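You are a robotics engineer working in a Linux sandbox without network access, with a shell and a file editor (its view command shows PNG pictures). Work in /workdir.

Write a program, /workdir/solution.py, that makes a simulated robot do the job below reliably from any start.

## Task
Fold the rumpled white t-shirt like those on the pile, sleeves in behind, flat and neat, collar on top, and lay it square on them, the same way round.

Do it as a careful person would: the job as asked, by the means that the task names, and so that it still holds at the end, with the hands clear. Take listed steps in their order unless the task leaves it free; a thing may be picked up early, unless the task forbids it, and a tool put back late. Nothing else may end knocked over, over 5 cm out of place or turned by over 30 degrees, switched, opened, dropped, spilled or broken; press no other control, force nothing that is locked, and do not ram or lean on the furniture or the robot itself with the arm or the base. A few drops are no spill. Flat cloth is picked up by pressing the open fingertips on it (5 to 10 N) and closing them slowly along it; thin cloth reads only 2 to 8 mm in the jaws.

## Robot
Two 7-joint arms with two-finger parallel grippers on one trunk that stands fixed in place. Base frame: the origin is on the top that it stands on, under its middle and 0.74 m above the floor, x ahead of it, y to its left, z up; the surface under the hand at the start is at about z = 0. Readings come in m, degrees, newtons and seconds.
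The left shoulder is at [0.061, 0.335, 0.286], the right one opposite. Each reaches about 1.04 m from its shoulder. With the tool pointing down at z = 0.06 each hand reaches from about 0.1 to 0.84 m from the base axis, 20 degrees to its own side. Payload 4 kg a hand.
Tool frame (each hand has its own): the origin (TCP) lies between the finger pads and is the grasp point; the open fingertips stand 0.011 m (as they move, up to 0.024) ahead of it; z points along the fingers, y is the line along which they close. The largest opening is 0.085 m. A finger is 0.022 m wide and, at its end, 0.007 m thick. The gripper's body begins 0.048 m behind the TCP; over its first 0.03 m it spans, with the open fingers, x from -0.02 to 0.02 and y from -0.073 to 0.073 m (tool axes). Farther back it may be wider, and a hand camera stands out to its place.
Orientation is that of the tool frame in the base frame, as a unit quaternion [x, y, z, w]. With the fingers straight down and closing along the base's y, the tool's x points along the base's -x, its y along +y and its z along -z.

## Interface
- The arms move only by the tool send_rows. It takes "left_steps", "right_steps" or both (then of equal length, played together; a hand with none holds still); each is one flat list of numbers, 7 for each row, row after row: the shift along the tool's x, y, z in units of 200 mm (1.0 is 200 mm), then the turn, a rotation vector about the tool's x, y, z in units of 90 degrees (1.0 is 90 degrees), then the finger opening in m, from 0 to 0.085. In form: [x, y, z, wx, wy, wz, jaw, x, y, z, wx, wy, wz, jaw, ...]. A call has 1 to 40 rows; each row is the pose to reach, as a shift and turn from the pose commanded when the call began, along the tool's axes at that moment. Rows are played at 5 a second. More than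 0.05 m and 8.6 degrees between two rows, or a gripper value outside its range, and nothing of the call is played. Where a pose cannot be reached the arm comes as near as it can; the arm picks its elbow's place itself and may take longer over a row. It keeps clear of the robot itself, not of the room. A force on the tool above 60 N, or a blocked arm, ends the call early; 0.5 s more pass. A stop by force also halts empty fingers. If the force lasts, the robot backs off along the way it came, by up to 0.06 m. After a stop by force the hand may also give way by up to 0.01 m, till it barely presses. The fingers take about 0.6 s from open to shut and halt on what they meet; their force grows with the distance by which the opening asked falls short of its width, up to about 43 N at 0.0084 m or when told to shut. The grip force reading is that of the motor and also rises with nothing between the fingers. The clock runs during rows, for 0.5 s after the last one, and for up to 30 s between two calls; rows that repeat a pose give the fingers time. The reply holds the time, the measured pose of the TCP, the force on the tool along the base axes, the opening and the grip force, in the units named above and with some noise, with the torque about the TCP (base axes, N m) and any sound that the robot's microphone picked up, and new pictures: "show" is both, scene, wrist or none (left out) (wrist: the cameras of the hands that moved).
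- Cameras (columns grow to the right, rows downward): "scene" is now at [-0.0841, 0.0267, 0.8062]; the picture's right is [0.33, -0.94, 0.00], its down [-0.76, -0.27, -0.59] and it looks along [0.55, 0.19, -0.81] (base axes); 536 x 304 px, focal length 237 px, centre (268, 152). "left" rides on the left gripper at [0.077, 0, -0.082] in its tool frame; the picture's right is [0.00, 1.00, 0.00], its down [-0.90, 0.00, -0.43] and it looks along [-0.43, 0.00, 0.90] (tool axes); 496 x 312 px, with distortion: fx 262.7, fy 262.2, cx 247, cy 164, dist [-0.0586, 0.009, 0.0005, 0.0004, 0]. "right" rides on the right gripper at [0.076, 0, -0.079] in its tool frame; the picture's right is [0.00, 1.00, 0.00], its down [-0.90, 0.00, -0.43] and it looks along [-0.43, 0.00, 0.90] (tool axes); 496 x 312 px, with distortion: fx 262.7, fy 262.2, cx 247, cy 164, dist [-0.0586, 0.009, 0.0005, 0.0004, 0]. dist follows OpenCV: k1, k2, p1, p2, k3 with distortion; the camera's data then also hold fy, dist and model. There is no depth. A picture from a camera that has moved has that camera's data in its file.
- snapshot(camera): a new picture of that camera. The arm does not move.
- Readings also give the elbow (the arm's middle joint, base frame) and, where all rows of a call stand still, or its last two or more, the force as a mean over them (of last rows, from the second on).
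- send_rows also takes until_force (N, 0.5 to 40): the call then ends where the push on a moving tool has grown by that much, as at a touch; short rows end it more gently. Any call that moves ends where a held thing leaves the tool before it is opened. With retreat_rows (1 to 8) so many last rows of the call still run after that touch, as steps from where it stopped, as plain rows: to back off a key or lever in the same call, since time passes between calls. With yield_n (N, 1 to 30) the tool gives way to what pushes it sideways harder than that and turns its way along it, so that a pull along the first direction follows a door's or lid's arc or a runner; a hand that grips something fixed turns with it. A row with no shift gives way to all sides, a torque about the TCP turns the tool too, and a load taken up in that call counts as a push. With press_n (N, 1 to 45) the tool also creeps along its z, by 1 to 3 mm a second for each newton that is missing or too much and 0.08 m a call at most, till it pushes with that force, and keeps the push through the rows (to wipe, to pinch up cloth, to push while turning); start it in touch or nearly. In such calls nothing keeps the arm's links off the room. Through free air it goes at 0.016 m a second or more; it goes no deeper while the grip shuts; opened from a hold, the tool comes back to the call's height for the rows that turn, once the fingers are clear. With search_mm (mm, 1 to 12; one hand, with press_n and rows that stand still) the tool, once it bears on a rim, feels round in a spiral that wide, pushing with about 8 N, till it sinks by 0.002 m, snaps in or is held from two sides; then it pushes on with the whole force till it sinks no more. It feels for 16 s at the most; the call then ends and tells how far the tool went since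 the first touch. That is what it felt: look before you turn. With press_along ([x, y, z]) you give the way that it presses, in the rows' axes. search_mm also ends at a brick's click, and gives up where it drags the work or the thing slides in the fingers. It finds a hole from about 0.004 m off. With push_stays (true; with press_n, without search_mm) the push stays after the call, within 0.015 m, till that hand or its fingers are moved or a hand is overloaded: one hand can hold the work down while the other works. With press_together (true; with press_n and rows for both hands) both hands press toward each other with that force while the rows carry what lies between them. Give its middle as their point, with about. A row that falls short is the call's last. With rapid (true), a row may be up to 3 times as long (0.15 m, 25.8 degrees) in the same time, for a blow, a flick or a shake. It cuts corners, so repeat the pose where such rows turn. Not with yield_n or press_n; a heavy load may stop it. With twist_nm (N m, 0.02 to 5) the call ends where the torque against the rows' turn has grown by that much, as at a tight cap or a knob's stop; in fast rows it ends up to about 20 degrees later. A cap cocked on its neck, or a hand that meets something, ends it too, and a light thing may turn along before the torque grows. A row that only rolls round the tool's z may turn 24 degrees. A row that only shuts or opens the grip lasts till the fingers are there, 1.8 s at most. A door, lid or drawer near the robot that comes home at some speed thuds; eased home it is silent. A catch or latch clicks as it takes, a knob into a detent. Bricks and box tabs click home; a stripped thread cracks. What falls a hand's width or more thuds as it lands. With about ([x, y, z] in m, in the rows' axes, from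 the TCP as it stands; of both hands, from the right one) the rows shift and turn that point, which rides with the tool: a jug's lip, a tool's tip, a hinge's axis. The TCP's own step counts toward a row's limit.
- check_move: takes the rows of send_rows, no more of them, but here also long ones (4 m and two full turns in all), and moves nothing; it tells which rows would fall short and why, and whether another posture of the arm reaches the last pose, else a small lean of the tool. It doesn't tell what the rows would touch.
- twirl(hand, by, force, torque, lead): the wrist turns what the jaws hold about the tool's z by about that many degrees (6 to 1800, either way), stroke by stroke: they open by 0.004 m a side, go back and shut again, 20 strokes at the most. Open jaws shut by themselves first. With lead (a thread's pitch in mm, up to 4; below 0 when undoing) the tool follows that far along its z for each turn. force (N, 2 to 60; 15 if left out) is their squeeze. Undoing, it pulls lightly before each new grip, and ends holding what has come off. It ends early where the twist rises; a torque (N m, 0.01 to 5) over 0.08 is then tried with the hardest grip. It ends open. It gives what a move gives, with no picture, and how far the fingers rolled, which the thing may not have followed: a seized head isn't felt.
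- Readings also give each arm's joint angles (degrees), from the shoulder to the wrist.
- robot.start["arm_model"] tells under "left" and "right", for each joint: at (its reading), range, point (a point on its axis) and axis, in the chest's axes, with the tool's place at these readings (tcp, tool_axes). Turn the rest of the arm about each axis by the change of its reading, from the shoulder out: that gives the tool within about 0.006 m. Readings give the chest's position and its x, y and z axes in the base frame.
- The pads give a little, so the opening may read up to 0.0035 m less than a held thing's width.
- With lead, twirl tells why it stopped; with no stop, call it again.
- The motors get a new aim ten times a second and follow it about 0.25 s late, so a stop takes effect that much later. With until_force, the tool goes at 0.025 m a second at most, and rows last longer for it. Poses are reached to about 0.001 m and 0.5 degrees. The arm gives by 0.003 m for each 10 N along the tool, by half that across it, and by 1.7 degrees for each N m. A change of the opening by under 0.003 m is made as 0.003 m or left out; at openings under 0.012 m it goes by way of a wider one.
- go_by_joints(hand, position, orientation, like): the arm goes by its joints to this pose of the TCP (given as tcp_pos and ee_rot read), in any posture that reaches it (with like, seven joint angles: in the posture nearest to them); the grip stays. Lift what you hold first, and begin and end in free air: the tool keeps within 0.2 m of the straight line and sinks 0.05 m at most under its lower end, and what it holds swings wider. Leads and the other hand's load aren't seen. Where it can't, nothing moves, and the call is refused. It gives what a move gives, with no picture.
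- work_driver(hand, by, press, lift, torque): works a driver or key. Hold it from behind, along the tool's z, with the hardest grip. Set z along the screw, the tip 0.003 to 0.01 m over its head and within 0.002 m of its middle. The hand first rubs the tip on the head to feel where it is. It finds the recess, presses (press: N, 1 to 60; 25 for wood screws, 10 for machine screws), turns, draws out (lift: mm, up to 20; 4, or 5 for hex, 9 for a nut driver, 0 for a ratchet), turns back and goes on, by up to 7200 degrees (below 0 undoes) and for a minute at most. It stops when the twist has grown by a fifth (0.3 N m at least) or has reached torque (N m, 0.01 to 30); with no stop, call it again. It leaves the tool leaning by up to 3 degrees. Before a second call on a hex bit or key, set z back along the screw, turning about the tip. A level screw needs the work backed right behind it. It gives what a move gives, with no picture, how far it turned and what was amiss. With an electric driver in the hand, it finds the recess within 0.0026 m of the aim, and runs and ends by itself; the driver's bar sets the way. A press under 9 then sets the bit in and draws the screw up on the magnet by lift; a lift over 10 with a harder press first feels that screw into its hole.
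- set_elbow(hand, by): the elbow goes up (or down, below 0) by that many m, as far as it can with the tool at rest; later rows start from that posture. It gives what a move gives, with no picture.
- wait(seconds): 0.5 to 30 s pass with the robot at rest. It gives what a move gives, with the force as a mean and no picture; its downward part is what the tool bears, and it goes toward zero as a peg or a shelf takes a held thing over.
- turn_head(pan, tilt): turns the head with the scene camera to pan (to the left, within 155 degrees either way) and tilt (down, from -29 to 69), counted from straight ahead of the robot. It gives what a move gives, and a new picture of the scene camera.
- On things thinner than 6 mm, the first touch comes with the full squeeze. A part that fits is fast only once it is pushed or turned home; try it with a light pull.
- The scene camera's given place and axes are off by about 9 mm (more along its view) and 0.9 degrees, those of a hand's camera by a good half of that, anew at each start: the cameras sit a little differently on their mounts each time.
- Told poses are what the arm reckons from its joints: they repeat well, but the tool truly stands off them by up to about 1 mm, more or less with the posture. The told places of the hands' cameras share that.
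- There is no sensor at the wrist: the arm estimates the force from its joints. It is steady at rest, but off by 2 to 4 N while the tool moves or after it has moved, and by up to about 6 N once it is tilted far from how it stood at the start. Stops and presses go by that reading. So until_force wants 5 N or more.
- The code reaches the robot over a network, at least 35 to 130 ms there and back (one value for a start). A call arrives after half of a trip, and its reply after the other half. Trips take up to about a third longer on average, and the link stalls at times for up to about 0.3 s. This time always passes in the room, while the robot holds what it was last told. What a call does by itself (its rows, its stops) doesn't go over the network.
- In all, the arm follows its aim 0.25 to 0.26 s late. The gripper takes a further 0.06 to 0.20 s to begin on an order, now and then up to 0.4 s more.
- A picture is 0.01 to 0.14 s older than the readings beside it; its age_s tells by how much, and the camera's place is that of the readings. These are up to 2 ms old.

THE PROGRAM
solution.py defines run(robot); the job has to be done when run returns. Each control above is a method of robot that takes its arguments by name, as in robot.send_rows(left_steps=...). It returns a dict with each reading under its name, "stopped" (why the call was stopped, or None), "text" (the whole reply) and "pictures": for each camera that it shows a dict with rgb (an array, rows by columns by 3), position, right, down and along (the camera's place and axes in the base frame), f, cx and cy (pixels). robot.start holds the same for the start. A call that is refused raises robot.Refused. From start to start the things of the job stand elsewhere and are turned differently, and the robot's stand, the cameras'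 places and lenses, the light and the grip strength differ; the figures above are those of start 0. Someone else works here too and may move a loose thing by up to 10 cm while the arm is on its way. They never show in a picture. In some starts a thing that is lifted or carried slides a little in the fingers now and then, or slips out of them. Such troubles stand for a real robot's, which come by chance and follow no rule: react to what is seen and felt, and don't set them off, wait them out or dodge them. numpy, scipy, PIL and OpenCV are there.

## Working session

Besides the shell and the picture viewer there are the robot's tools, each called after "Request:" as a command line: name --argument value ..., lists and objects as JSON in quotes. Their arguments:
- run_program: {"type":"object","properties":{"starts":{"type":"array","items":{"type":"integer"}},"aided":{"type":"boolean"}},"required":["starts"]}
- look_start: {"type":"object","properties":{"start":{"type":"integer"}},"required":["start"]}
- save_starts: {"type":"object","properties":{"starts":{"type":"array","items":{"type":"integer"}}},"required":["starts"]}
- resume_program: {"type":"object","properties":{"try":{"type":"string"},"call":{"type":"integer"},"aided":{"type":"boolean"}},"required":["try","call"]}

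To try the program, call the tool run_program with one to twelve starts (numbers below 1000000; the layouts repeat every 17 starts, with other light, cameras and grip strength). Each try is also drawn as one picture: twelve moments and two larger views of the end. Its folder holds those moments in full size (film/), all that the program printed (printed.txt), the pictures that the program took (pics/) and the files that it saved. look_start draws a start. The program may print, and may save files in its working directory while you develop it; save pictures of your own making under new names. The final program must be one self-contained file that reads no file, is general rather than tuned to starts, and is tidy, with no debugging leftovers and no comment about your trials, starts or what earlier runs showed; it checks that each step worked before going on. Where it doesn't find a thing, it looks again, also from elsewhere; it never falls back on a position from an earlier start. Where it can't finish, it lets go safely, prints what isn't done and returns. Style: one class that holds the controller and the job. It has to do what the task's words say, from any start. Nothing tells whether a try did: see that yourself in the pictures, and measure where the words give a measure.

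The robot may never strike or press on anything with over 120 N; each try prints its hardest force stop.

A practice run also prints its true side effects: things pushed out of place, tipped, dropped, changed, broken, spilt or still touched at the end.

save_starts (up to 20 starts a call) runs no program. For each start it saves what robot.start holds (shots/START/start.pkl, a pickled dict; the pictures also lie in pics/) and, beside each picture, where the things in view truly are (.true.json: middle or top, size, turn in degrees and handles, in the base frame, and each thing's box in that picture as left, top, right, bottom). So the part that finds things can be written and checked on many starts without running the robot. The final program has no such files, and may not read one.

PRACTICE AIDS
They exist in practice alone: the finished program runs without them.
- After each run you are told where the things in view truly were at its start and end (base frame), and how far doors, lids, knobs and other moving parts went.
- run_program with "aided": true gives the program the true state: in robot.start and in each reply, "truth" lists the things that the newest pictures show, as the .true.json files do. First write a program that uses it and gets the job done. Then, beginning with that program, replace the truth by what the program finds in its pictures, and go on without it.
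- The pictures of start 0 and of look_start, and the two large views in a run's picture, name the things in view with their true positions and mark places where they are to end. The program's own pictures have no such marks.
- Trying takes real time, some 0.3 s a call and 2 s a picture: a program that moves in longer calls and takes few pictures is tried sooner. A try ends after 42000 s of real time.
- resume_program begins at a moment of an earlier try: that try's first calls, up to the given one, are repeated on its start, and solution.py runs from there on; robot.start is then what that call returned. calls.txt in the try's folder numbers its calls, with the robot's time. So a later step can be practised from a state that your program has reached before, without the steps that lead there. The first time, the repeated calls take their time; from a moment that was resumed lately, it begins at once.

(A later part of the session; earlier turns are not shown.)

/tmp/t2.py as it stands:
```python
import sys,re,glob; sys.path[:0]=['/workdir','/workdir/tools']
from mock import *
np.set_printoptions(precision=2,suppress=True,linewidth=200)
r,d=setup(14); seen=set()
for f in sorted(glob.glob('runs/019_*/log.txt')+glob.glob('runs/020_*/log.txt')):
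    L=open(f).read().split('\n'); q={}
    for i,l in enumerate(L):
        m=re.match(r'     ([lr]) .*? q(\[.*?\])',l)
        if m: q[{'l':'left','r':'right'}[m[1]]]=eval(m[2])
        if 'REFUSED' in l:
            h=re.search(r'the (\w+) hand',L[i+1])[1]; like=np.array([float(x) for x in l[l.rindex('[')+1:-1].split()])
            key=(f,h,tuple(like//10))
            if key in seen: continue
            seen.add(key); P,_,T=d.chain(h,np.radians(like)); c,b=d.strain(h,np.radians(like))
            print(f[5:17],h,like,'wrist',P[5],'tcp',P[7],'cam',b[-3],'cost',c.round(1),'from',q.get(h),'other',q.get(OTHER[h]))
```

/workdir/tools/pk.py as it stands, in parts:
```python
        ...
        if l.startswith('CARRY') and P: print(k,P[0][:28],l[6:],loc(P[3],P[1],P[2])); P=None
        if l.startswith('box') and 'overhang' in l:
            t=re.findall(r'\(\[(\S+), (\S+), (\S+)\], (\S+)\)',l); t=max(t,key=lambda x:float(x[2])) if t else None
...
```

View /workdir/view/s.png

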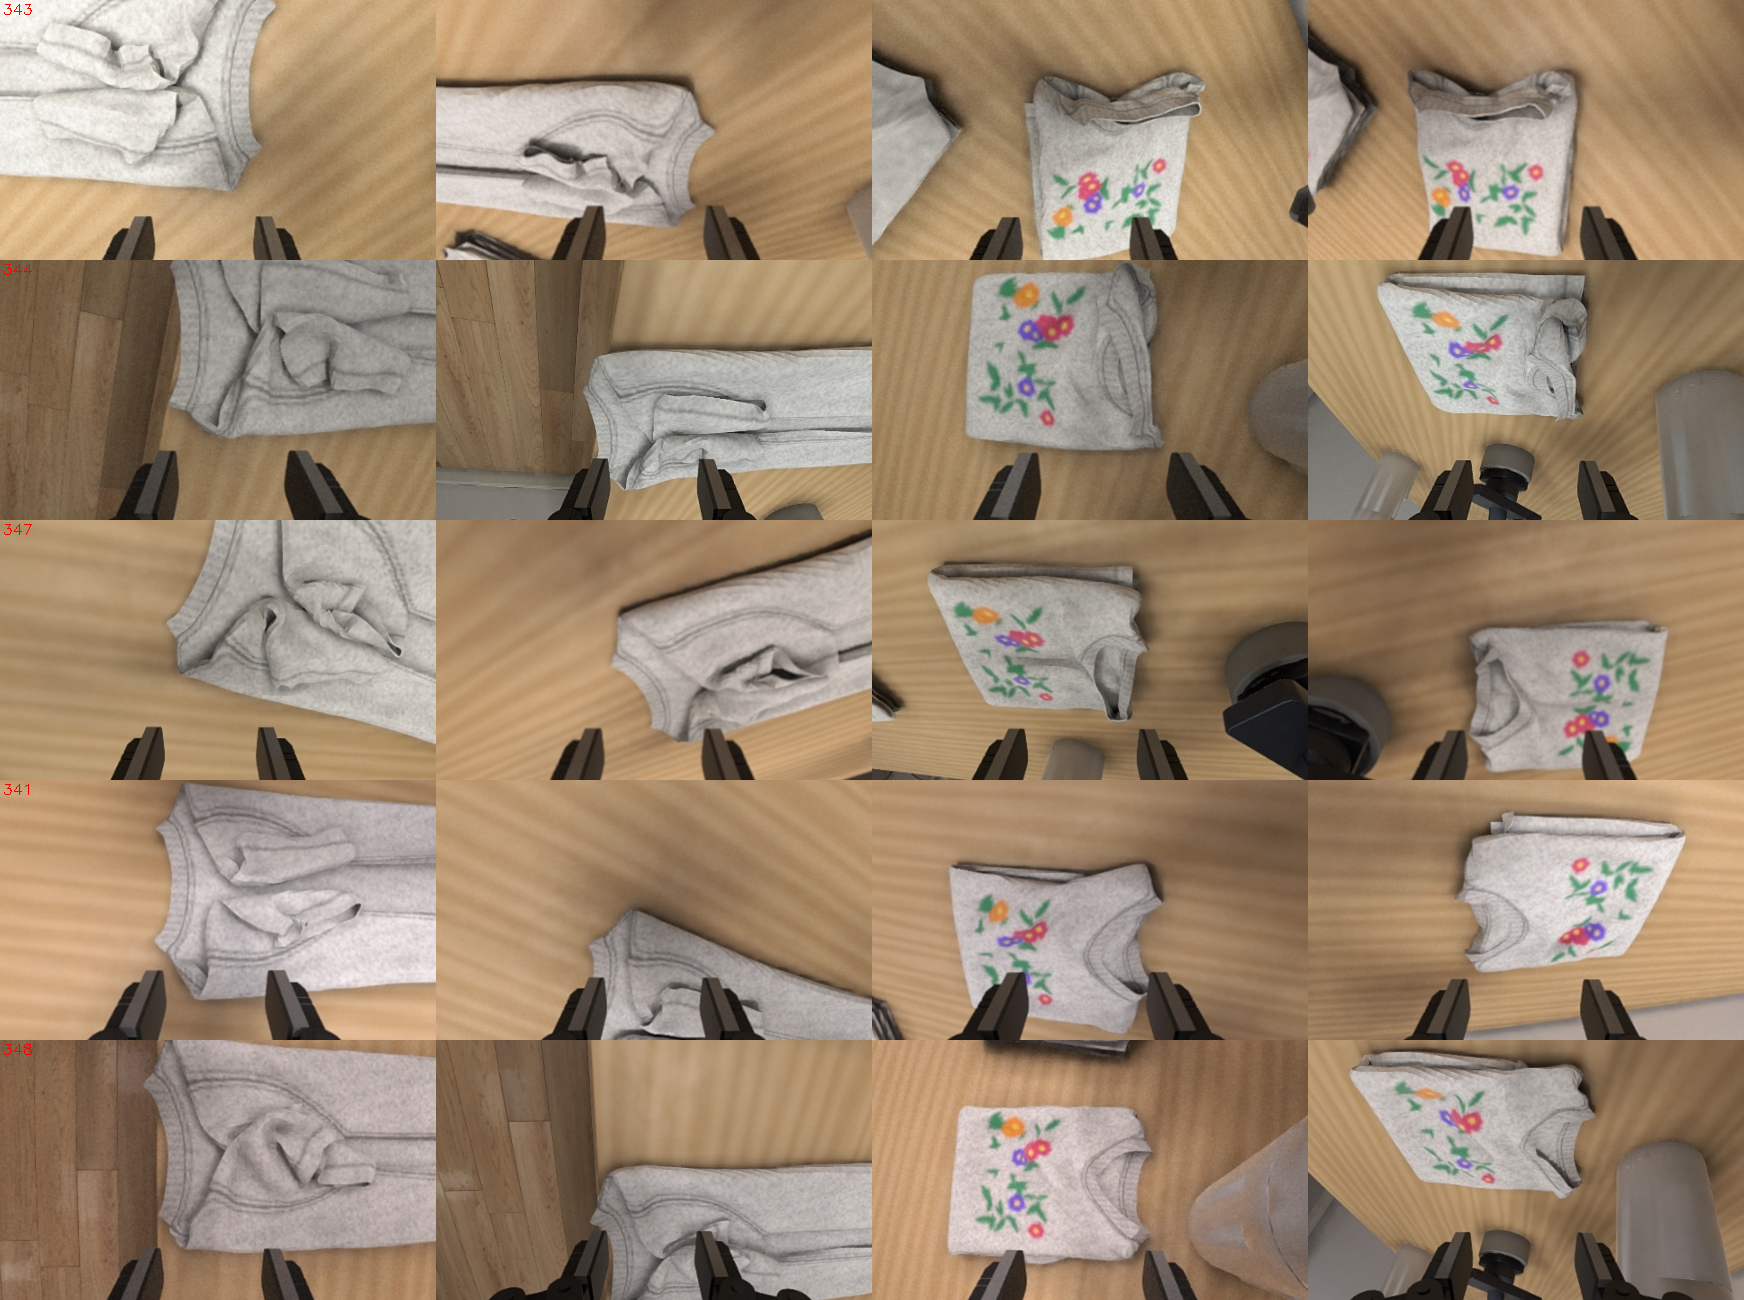

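```bash
cd /workdir && for k in 356 350 348; do grep -h -B6 '^  CHECK' runs/021_start$k/log.txt | grep 'CHECK\|^     [lr]' | head -3 | cut -c1-330; grep -h 'HANDLE fold_in_half' runs/021_start$k/log.txt | head -1; grep '^edges' runs/021_start$k/log.txt | tail -1; done; sed -i "s#glob.glob('runs/019_\*/log.txt')+glob.glob('runs/020_\*/log.txt')#glob.glob('runs/021_*/log.txt')#" /tmp/t2.py; python3 /tmp/t2.py; sed -i "s/'overhang' in l/'check_stack' in l/" tools/pk.py; python3 tools/pk.py 021 | cut -c1-200
```

```text
     r [0.428, 0.034, 0.125] F[0.5, -1.2, 0.4] w0.0304 g0.1 q[30, 54, -1, 65, -23, 85, -53]
     l [0.288, 0.101, 0.125] F[1.2, -1.4, -2.4] w0.0851 g0.1 q[20, 20, -23, 125, 2, 35, -14]
     l [0.29, 0.101, 0.125] F[0.6, -1.5, -2.9] w0.0465 g0.0 q[19, 20, -23, 125, 1, 35, -13]
HANDLE fold_in_half cost 10.5 total 10.5 {'right': ['(0.415,0.017)', 22, '(0.251,-0.293)', 0, 22], 'left': ['(0.279,0.083)', 6, '(0.109,-0.213)', 0, 12]}
edges [(46, 0.362, False), (136, 1.06, True), (-134, 0.435, True), (-44, 0.696, False)]
     l [0.303, 0.114, 0.125] F[0.8, -0.8, -1.7] w0.0851 g0.2 q[20, 15, -19, 134, -1, 21, -8]
     r [0.435, 0.018, 0.125] F[-3.3, 0.6, -0.6] w0.0304 g0.0 q[39, 44, 0, 76, -7, 70, -65]
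     l [0.304, 0.114, 0.125] F[0.8, -0.7, -2.0] w0.0464 g0.1 q[20, 15, -19, 134, -1, 21, -8]
HANDLE fold_in_half cost 4.6 total 4.6 {'right': ['(0.428,-0.003)', 22, '(0.279,-0.286)', 0, 12], 'left': ['(0.297,0.094)', 6, '(0.132,-0.202)', 0, 12]}
edges [(44, 0.379, False), (134, 1.02, True), (-136, 0.435, True), (-46, 0.7, False)]
     r [0.26, 0.102, 0.125] F[-0.4, 0.2, -0.5] w0.0303 g0.0 q[77, 34, 19, 96, -13, 52, 96]
     l [0.47, -0.034, 0.126] F[1.6, -0.8, -1.7] w0.0853 g0.0 q[41, 42, -1, 80, 1, 58, -11]
     l [0.468, -0.036, 0.124] F[3.0, -0.2, -1.8] w0.0296 g0.0 q[41, 42, -1, 80, 1, 58, -11]
HANDLE fold_in_half cost 3.8 total 3.8 {'right': ['(0.489,-0.041)', 12, '(0.253,-0.296)', 0, 22], 'left': ['(0.384,0.062)', 12, '(0.138,-0.186)', 0, 12]}
edges [(46, 0.36, False), (136, 0.965, True), (-134, 0.446, True), (-44, 0.798, False)]
021_start343 right [ 80.  39.   0.  77. -13.  67. -70.] wrist [0.15 0.21 0.48] tcp [0.09 0.21 0.17] cam [0.18 0.21 0.25] cost 1.3 from [69, 20, -4, 84, 2, 58, -1] other [-24, 8, 1, 99, 0, 73, 0]
021_start343 right [102.  40.   0.  83.  31.  65.  68.] wrist [-0.05  0.19  0.44] tcp [0.09 0.2  0.16] cam [-0.02  0.19  0.22] cost 0.4 from [47, 8, 3, 99, 0, 73, 1] other [-54, 27, 2, 72, -1, 81, 1]
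021_start343 left [-55.  27.   0.  73.   0.  81.   0.] wrist [0.35 0.74 0.61] tcp [0.35 0.73 0.3 ] cam [0.39 0.8  0.39] cost 0.0 from [-64, 27, 2, 73, -1, 81, 1] other [80, 39, 0, 77, -13, 67, 110]
021_start345 right [ 47.  36.  26.  90.  11.  65. -76.] wrist [ 0.49 -0.07  0.46] tcp [ 0.51 -0.21  0.18] cam [ 0.55 -0.21  0.29] cost 174.3 from [14, 8, -2, 99, 0, 73, 0] other [64, 57, -24, 46, 46, 72, -42]
021_start348 left [115.  39.  20.  93.  10.  42. 105.] wrist [-0.05 -0.16  0.41] tcp [ 0.04 -0.22  0.12] cam [-0.05 -0.16  0.19] cost 1.7 from [73, 8, -2, 125, 0, 47, -1] other [-7, 16, 0, 130, -6, 43, -19]
021_start356 left [ 89.  43. -25.  82.  53.  75.  77.] wrist [-0.06 -0.19  0.44] tcp [ 0.11 -0.22  0.18] cam [ 0.   -0.18  0.22] cost 3.5 from [71, 8, -5, 125, 1, 47, -2] other [-15, 17, 2, 125, -18, 69, 0]
021_start356 left [103.  40.   0.  84.  38.  64. -93.] wrist [-0.06 -0.19  0.43] tcp [ 0.11 -0.22  0.17] cam [ 0.11 -0.24  0.3 ] cost 9.5 from [36, 8, 1, 99, 0, 73, 1] other [-16, 18, 1, 125, -18, 68, 0]
340 packet 0.218x0.176 fill 0.92 sides hem (9.5,1.6,0.9)(8.1,-3.5,0.8) sl (0.9,-7.9,0.9)(-0.4,2.6,0.9) neck (9.7,0.8,0.8) top 0.042 open 0.25
340   load hem (8.7,1.3,4.5)(7.4,-2.3,5.1) sl (0.9,-7.3,5.8)(-1.0,3.1,5.5) neck (9.0,0.9,4.3) top 0.08 open 0.24
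341 packet 0.218x0.190 fill 0.90 end hem (7.6,3.5,0.8)(7.7,-3.9,0.8) sl (4.2,-3.6,1.6)(4.2,3.2,0.8) neck (9.6,2.0,0.2) top 0.041 open 0.27
341   load hem (6.5,3.8,5.6)(6.0,-3.7,4.6) sl (3.1,-3.3,6.3)(2.8,3.8,5.1) neck (9.7,2.1,4.3) top 0.076 open 0.27
341   load hem (6.6,3.7,5.6)(6.1,-3.9,4.6) sl (3.2,-3.3,6.3)(2.8,3.8,5.1) neck (9.8,2.0,4.3) top 0.076 open 0.27
343 packet 0.222x0.195 fill 0.93 sides hem (7.6,1.7,0.8)(7.2,-2.9,1.0) sl (3.2,2.6,1.3)(4.5,-3.1,1.3) neck (10.3,0.0,0.2) top 0.037 open 0.28
343   load hem (6.4,1.5,5.2)(6.2,-2.6,5.2) sl (2.5,2.7,5.4)(3.7,-2.8,5.4) neck (8.5,0.4,4.5) top 0.082 open 0.25
343 packet 0.214x0.178 fill 0.95 sides hem (8.1,2.2,1.5)(6.6,-3.4,1.0) sl (4.4,-3.5,1.0)(3.1,7.6,1.2) neck (7.1,-0.2,5.0) top 0.058 open 0.24
343   load hem (8.0,1.0,5.2)(6.1,-2.9,5.1) sl (4.0,-3.1,5.3)(2.9,6.5,5.6) neck (9.8,1.3,4.3) top 0.081 open 0.24
344 packet 0.231x0.194 fill 0.86 end hem (6.0,-0.2,1.0)(7.2,-4.6,1.5) sl (3.2,-7.4,0.9)(0.2,1.0,0.9) neck (6.2,-2.0,3.7) top 0.044 open 0.25
344 packet 0.230x0.194 fill 0.86 end hem (6.1,-0.2,1.0)(7.2,-4.7,1.5) sl (3.2,-7.4,0.9)(0.3,1.0,0.9) neck (6.3,-2.0,3.7) top 0.044 open 0.25
344 packet 0.231x0.194 fill 0.87 end hem (6.1,-0.1,1.0)(7.3,-4.6,1.5) sl (3.3,-7.4,0.9)(0.3,1.0,0.9) neck (6.3,-1.9,3.7) top 0.044 open 0.25
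344 packet 0.228x0.193 fill 0.87 end hem (6.2,-0.2,1.0)(7.3,-4.7,1.5) sl (3.3,-7.4,0.9)(0.4,1.1,0.9) neck (6.4,-2.0,3.7) top 0.044 open 0.25
344 packet 0.229x0.194 fill 0.87 end hem (6.1,-0.2,1.0)(7.2,-4.7,1.5) sl (3.2,-7.4,0.9)(0.3,1.0,0.9) neck (6.3,-2.0,3.7) top 0.044 open 0.25
344 packet 0.209x0.185 fill 0.92 end hem (8.4,0.5,0.6)(8.4,-3.2,0.9) sl (2.5,-5.0,0.9)(2.9,4.4,0.9) neck (6.9,-1.5,2.7) top 0.047 open 0.23
345 packet 0.220x0.179 fill 0.91 sides hem (7.5,2.2,1.1)(8.1,-1.7,1.0) sl (1.1,-1.8,1.0)(-0.2,6.5,1.3) neck (9.5,-0.5,1.0) top 0.039 open 0.25
345 packet 0.216x0.178 fill 0.93 sides hem (7.6,2.2,1.1)(8.2,-1.6,1.0) sl (1.1,-1.7,1.0)(-0.2,6.6,1.3) neck (9.6,-0.4,1.0) top 0.039 open 0.25
345 packet 0.217x0.183 fill 0.87 sides hem (7.3,1.3,0.9)(8.0,-2.3,1.1) sl (0.4,-2.3,1.0)(0.3,7.2,1.6) neck (9.3,-1.5,0.9) top 0.041 open 0.25
345   load hem (7.1,0.9,5.1)(8.0,-2.1,5.2) sl (0.1,-2.2,5.1)(0.2,7.4,5.8) neck (9.4,-0.9,5.1) top 0.08 open 0.25
347 packet 0.216x0.185 fill 0.93 end hem (8.8,3.1,1.1)(8.5,-2.0,1.2) sl (0.2,-7.4,1.5)(-1.4,5.3,1.3) neck (9.7,-1.6,1.6) top 0.046 open 0.25
347   load hem (8.0,3.5,5.1)(9.4,-2.0,5.0) sl (1.7,-6.8,5.4)(-3.2,4.9,5.6) neck (9.9,-1.5,5.2) top 0.087 open 0.25
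347 packet 0.221x0.201 fill 0.92 end hem (8.3,3.0,1.0)(8.2,-3.2,1.4) sl (0.4,-8.7,2.2)(0.0,-1.8,1.0) neck (10.4,-1.8,0.2) top 0.036 open 0.28
347   load hem (7.5,3.1,5.4)(6.8,-3.4,5.9) sl (-0.4,-8.2,5.9)(-1.1,-1.1,4.8) neck (8.5,-2.0,4.3) top 0.076 open 0.28
348 packet 0.226x0.179 fill 0.91 end hem (3.9,3.9,1.5)(6.4,-2.2,1.4) sl (-1.3,-8.1,1.5)(2.6,1.5,1.0) neck (10.1,-1.0,0.2) top 0.036 open 0.25
348 packet 0.226x0.179 fill 0.91 end hem (4.0,3.8,1.5)(6.4,-2.3,1.4) sl (-1.5,-8.0,1.5)(2.6,1.4,1.0) neck (10.1,-1.2,0.2) top 0.036 open 0.25
348   load hem (0.1,-14.3,1.8)(-6.1,-19.6,1.6) sl (-3.2,-2.9,4.9)(-3.0,3.6,5.4) neck (8.5,-1.2,4.3) top 0.088 open 0.35
350 packet 0.213x0.190 fill 0.93 sides hem (7.4,2.9,1.0)(6.3,-8.5,0.5) sl (-1.9,-6.3,1.9)(3.5,3.4,1.3) neck (10.8,-2.1,0.2) top 0.045 open 0.27
350   load hem (-10.6,-8.0,0.2)(5.4,-6.1,4.5) sl (-2.0,-7.2,6.6)(-0.5,7.3,4.3) neck (7.3,-1.9,4.3) top 0.096 open 0.28
352 packet 0.216x0.178 fill 0.92 sides hem (7.2,4.0,1.2)(8.5,-2.7,1.1) sl (2.4,-6.0,0.9)(-1.0,7.8,0.9) neck (9.9,0.3,0.8) top 0.038 open 0.25
352   load hem (6.4,2.9,4.9)(8.1,-1.5,5.3) sl (2.0,-5.3,5.3)(-0.3,8.3,5.7) neck (8.2,-0.2,4.4) top 0.084 open 0.23
353 packet 0.211x0.177 fill 0.91 end hem (7.6,3.8,0.7)(8.2,-3.9,0.7) sl (3.8,-5.3,0.9)(-0.8,8.4,0.7) neck (8.7,0.4,3.2) top 0.052 open 0.25
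353   load hem (6.6,4.1,5.9)(7.4,-4.2,5.1) sl (3.3,-4.8,5.1)(-1.3,7.8,4.9) neck (8.7,0.5,4.4) top 0.083 open 0.26
353   load hem (6.7,4.1,5.9)(7.2,-4.2,5.1) sl (3.2,-4.8,5.1)(-1.2,8.0,4.9) neck (8.7,0.5,4.4) top 0.083 open 0.26
354 packet 0.216x0.199 fill 0.92 sides hem (7.2,1.2,0.5)(8.5,-4.9,1.0) sl (-0.5,-5.6,0.9)(0.3,2.4,1.6) neck (10.5,-2.1,0.5) top 0.038 open 0.28
354   load hem (-10.9,-9.6,0.2)(7.5,-3.2,4.6) sl (-0.5,-5.6,7.2)(0.7,1.3,4.3) neck (10.0,-0.9,4.3) top 0.093 open 0.29
356 packet 0.221x0.186 fill 0.88 end hem (7.7,4.8,1.6)(7.4,-3.8,1.4) sl (4.1,-6.1,1.1)(4.1,-4.7,2.2) neck (10.4,0.9,0.2) top 0.033 open 0.28
356 packet 0.219x0.186 fill 0.90 end hem (7.8,4.7,1.6)(7.6,-3.8,1.4) sl (4.3,-6.1,1.1)(4.2,-4.8,2.2) neck (10.5,0.8,0.2) top 0.033 open 0.28
356 packet 0.218x0.184 fill 0.90 end hem (7.6,4.8,1.6)(7.5,-3.7,1.4) sl (4.3,-6.1,1.1)(4.2,-4.7,2.2) neck (10.4,1.0,0.2) top 0.033 open 0.28
356 packet 0.221x0.186 fill 0.88 end hem (7.6,4.8,1.6)(7.4,-3.7,1.4) sl (4.1,-6.0,1.1)(4.1,-4.6,2.2) neck (10.4,1.0,0.2) top 0.033 open 0.28
356 packet 0.221x0.186 fill 0.91 end hem (7.7,4.7,1.6)(7.6,-3.8,1.4) sl (4.3,-6.2,1.1)(4.3,-4.8,2.2) neck (10.5,0.9,0.2) top 0.033 open 0.28
356 packet 0.224x0.188 fill 0.88 end hem (7.2,4.9,1.6)(7.3,-3.6,1.4) sl (4.1,-6.1,1.1)(4.0,-4.7,2.2) neck (10.1,1.1,0.2) top 0.033 open 0.28
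356 packet 0.222x0.192 fill 0.89 end hem (7.5,4.7,1.6)(7.4,-3.8,1.4) sl (4.1,-6.2,1.1)(4.1,-4.8,2.2) neck (10.3,0.9,0.2) top 0.033 open 0.28
356 packet 0.221x0.186 fill 0.88 end hem (7.5,4.8,1.6)(7.3,-3.7,1.4) sl (4.0,-6.0,1.1)(4.0,-4.7,2.2) neck (10.3,0.9,0.2) top 0.033 open 0.28
356 packet 0.223x0.187 fill 0.88 end hem (7.5,4.8,1.6)(7.3,-3.7,1.4) sl (4.0,-6.0,1.1)(4.0,-4.7,2.2) neck (10.3,0.9,0.2) top 0.033 open 0.28
```

```bash
cd /workdir && ls && cat solution.py && wc -l job.py dev.py && grep -n "    def " job.py | wc -l
```

```text
__pycache__
dev.py
job.py
lib.py
old_job1.py
old_job2.py
old_job3.py
old_job4.py
old_job5.py
old_job6.py
old_job6b.py
old_job7.py
pics
runs
shots
solution.py
start0
tools
view
import sys,os
sys.path.insert(0,'/workdir')
def run(robot):
    import dev
    k=int(os.getcwd().split('start')[-1])
    dev.main(robot,real_budget=8400,MODE='end' if k in (344,356,348,347,341,353) else 'sides',patting=True,offing=k%3==0)
  1700 job.py
   213 dev.py
  1913 total
121
```

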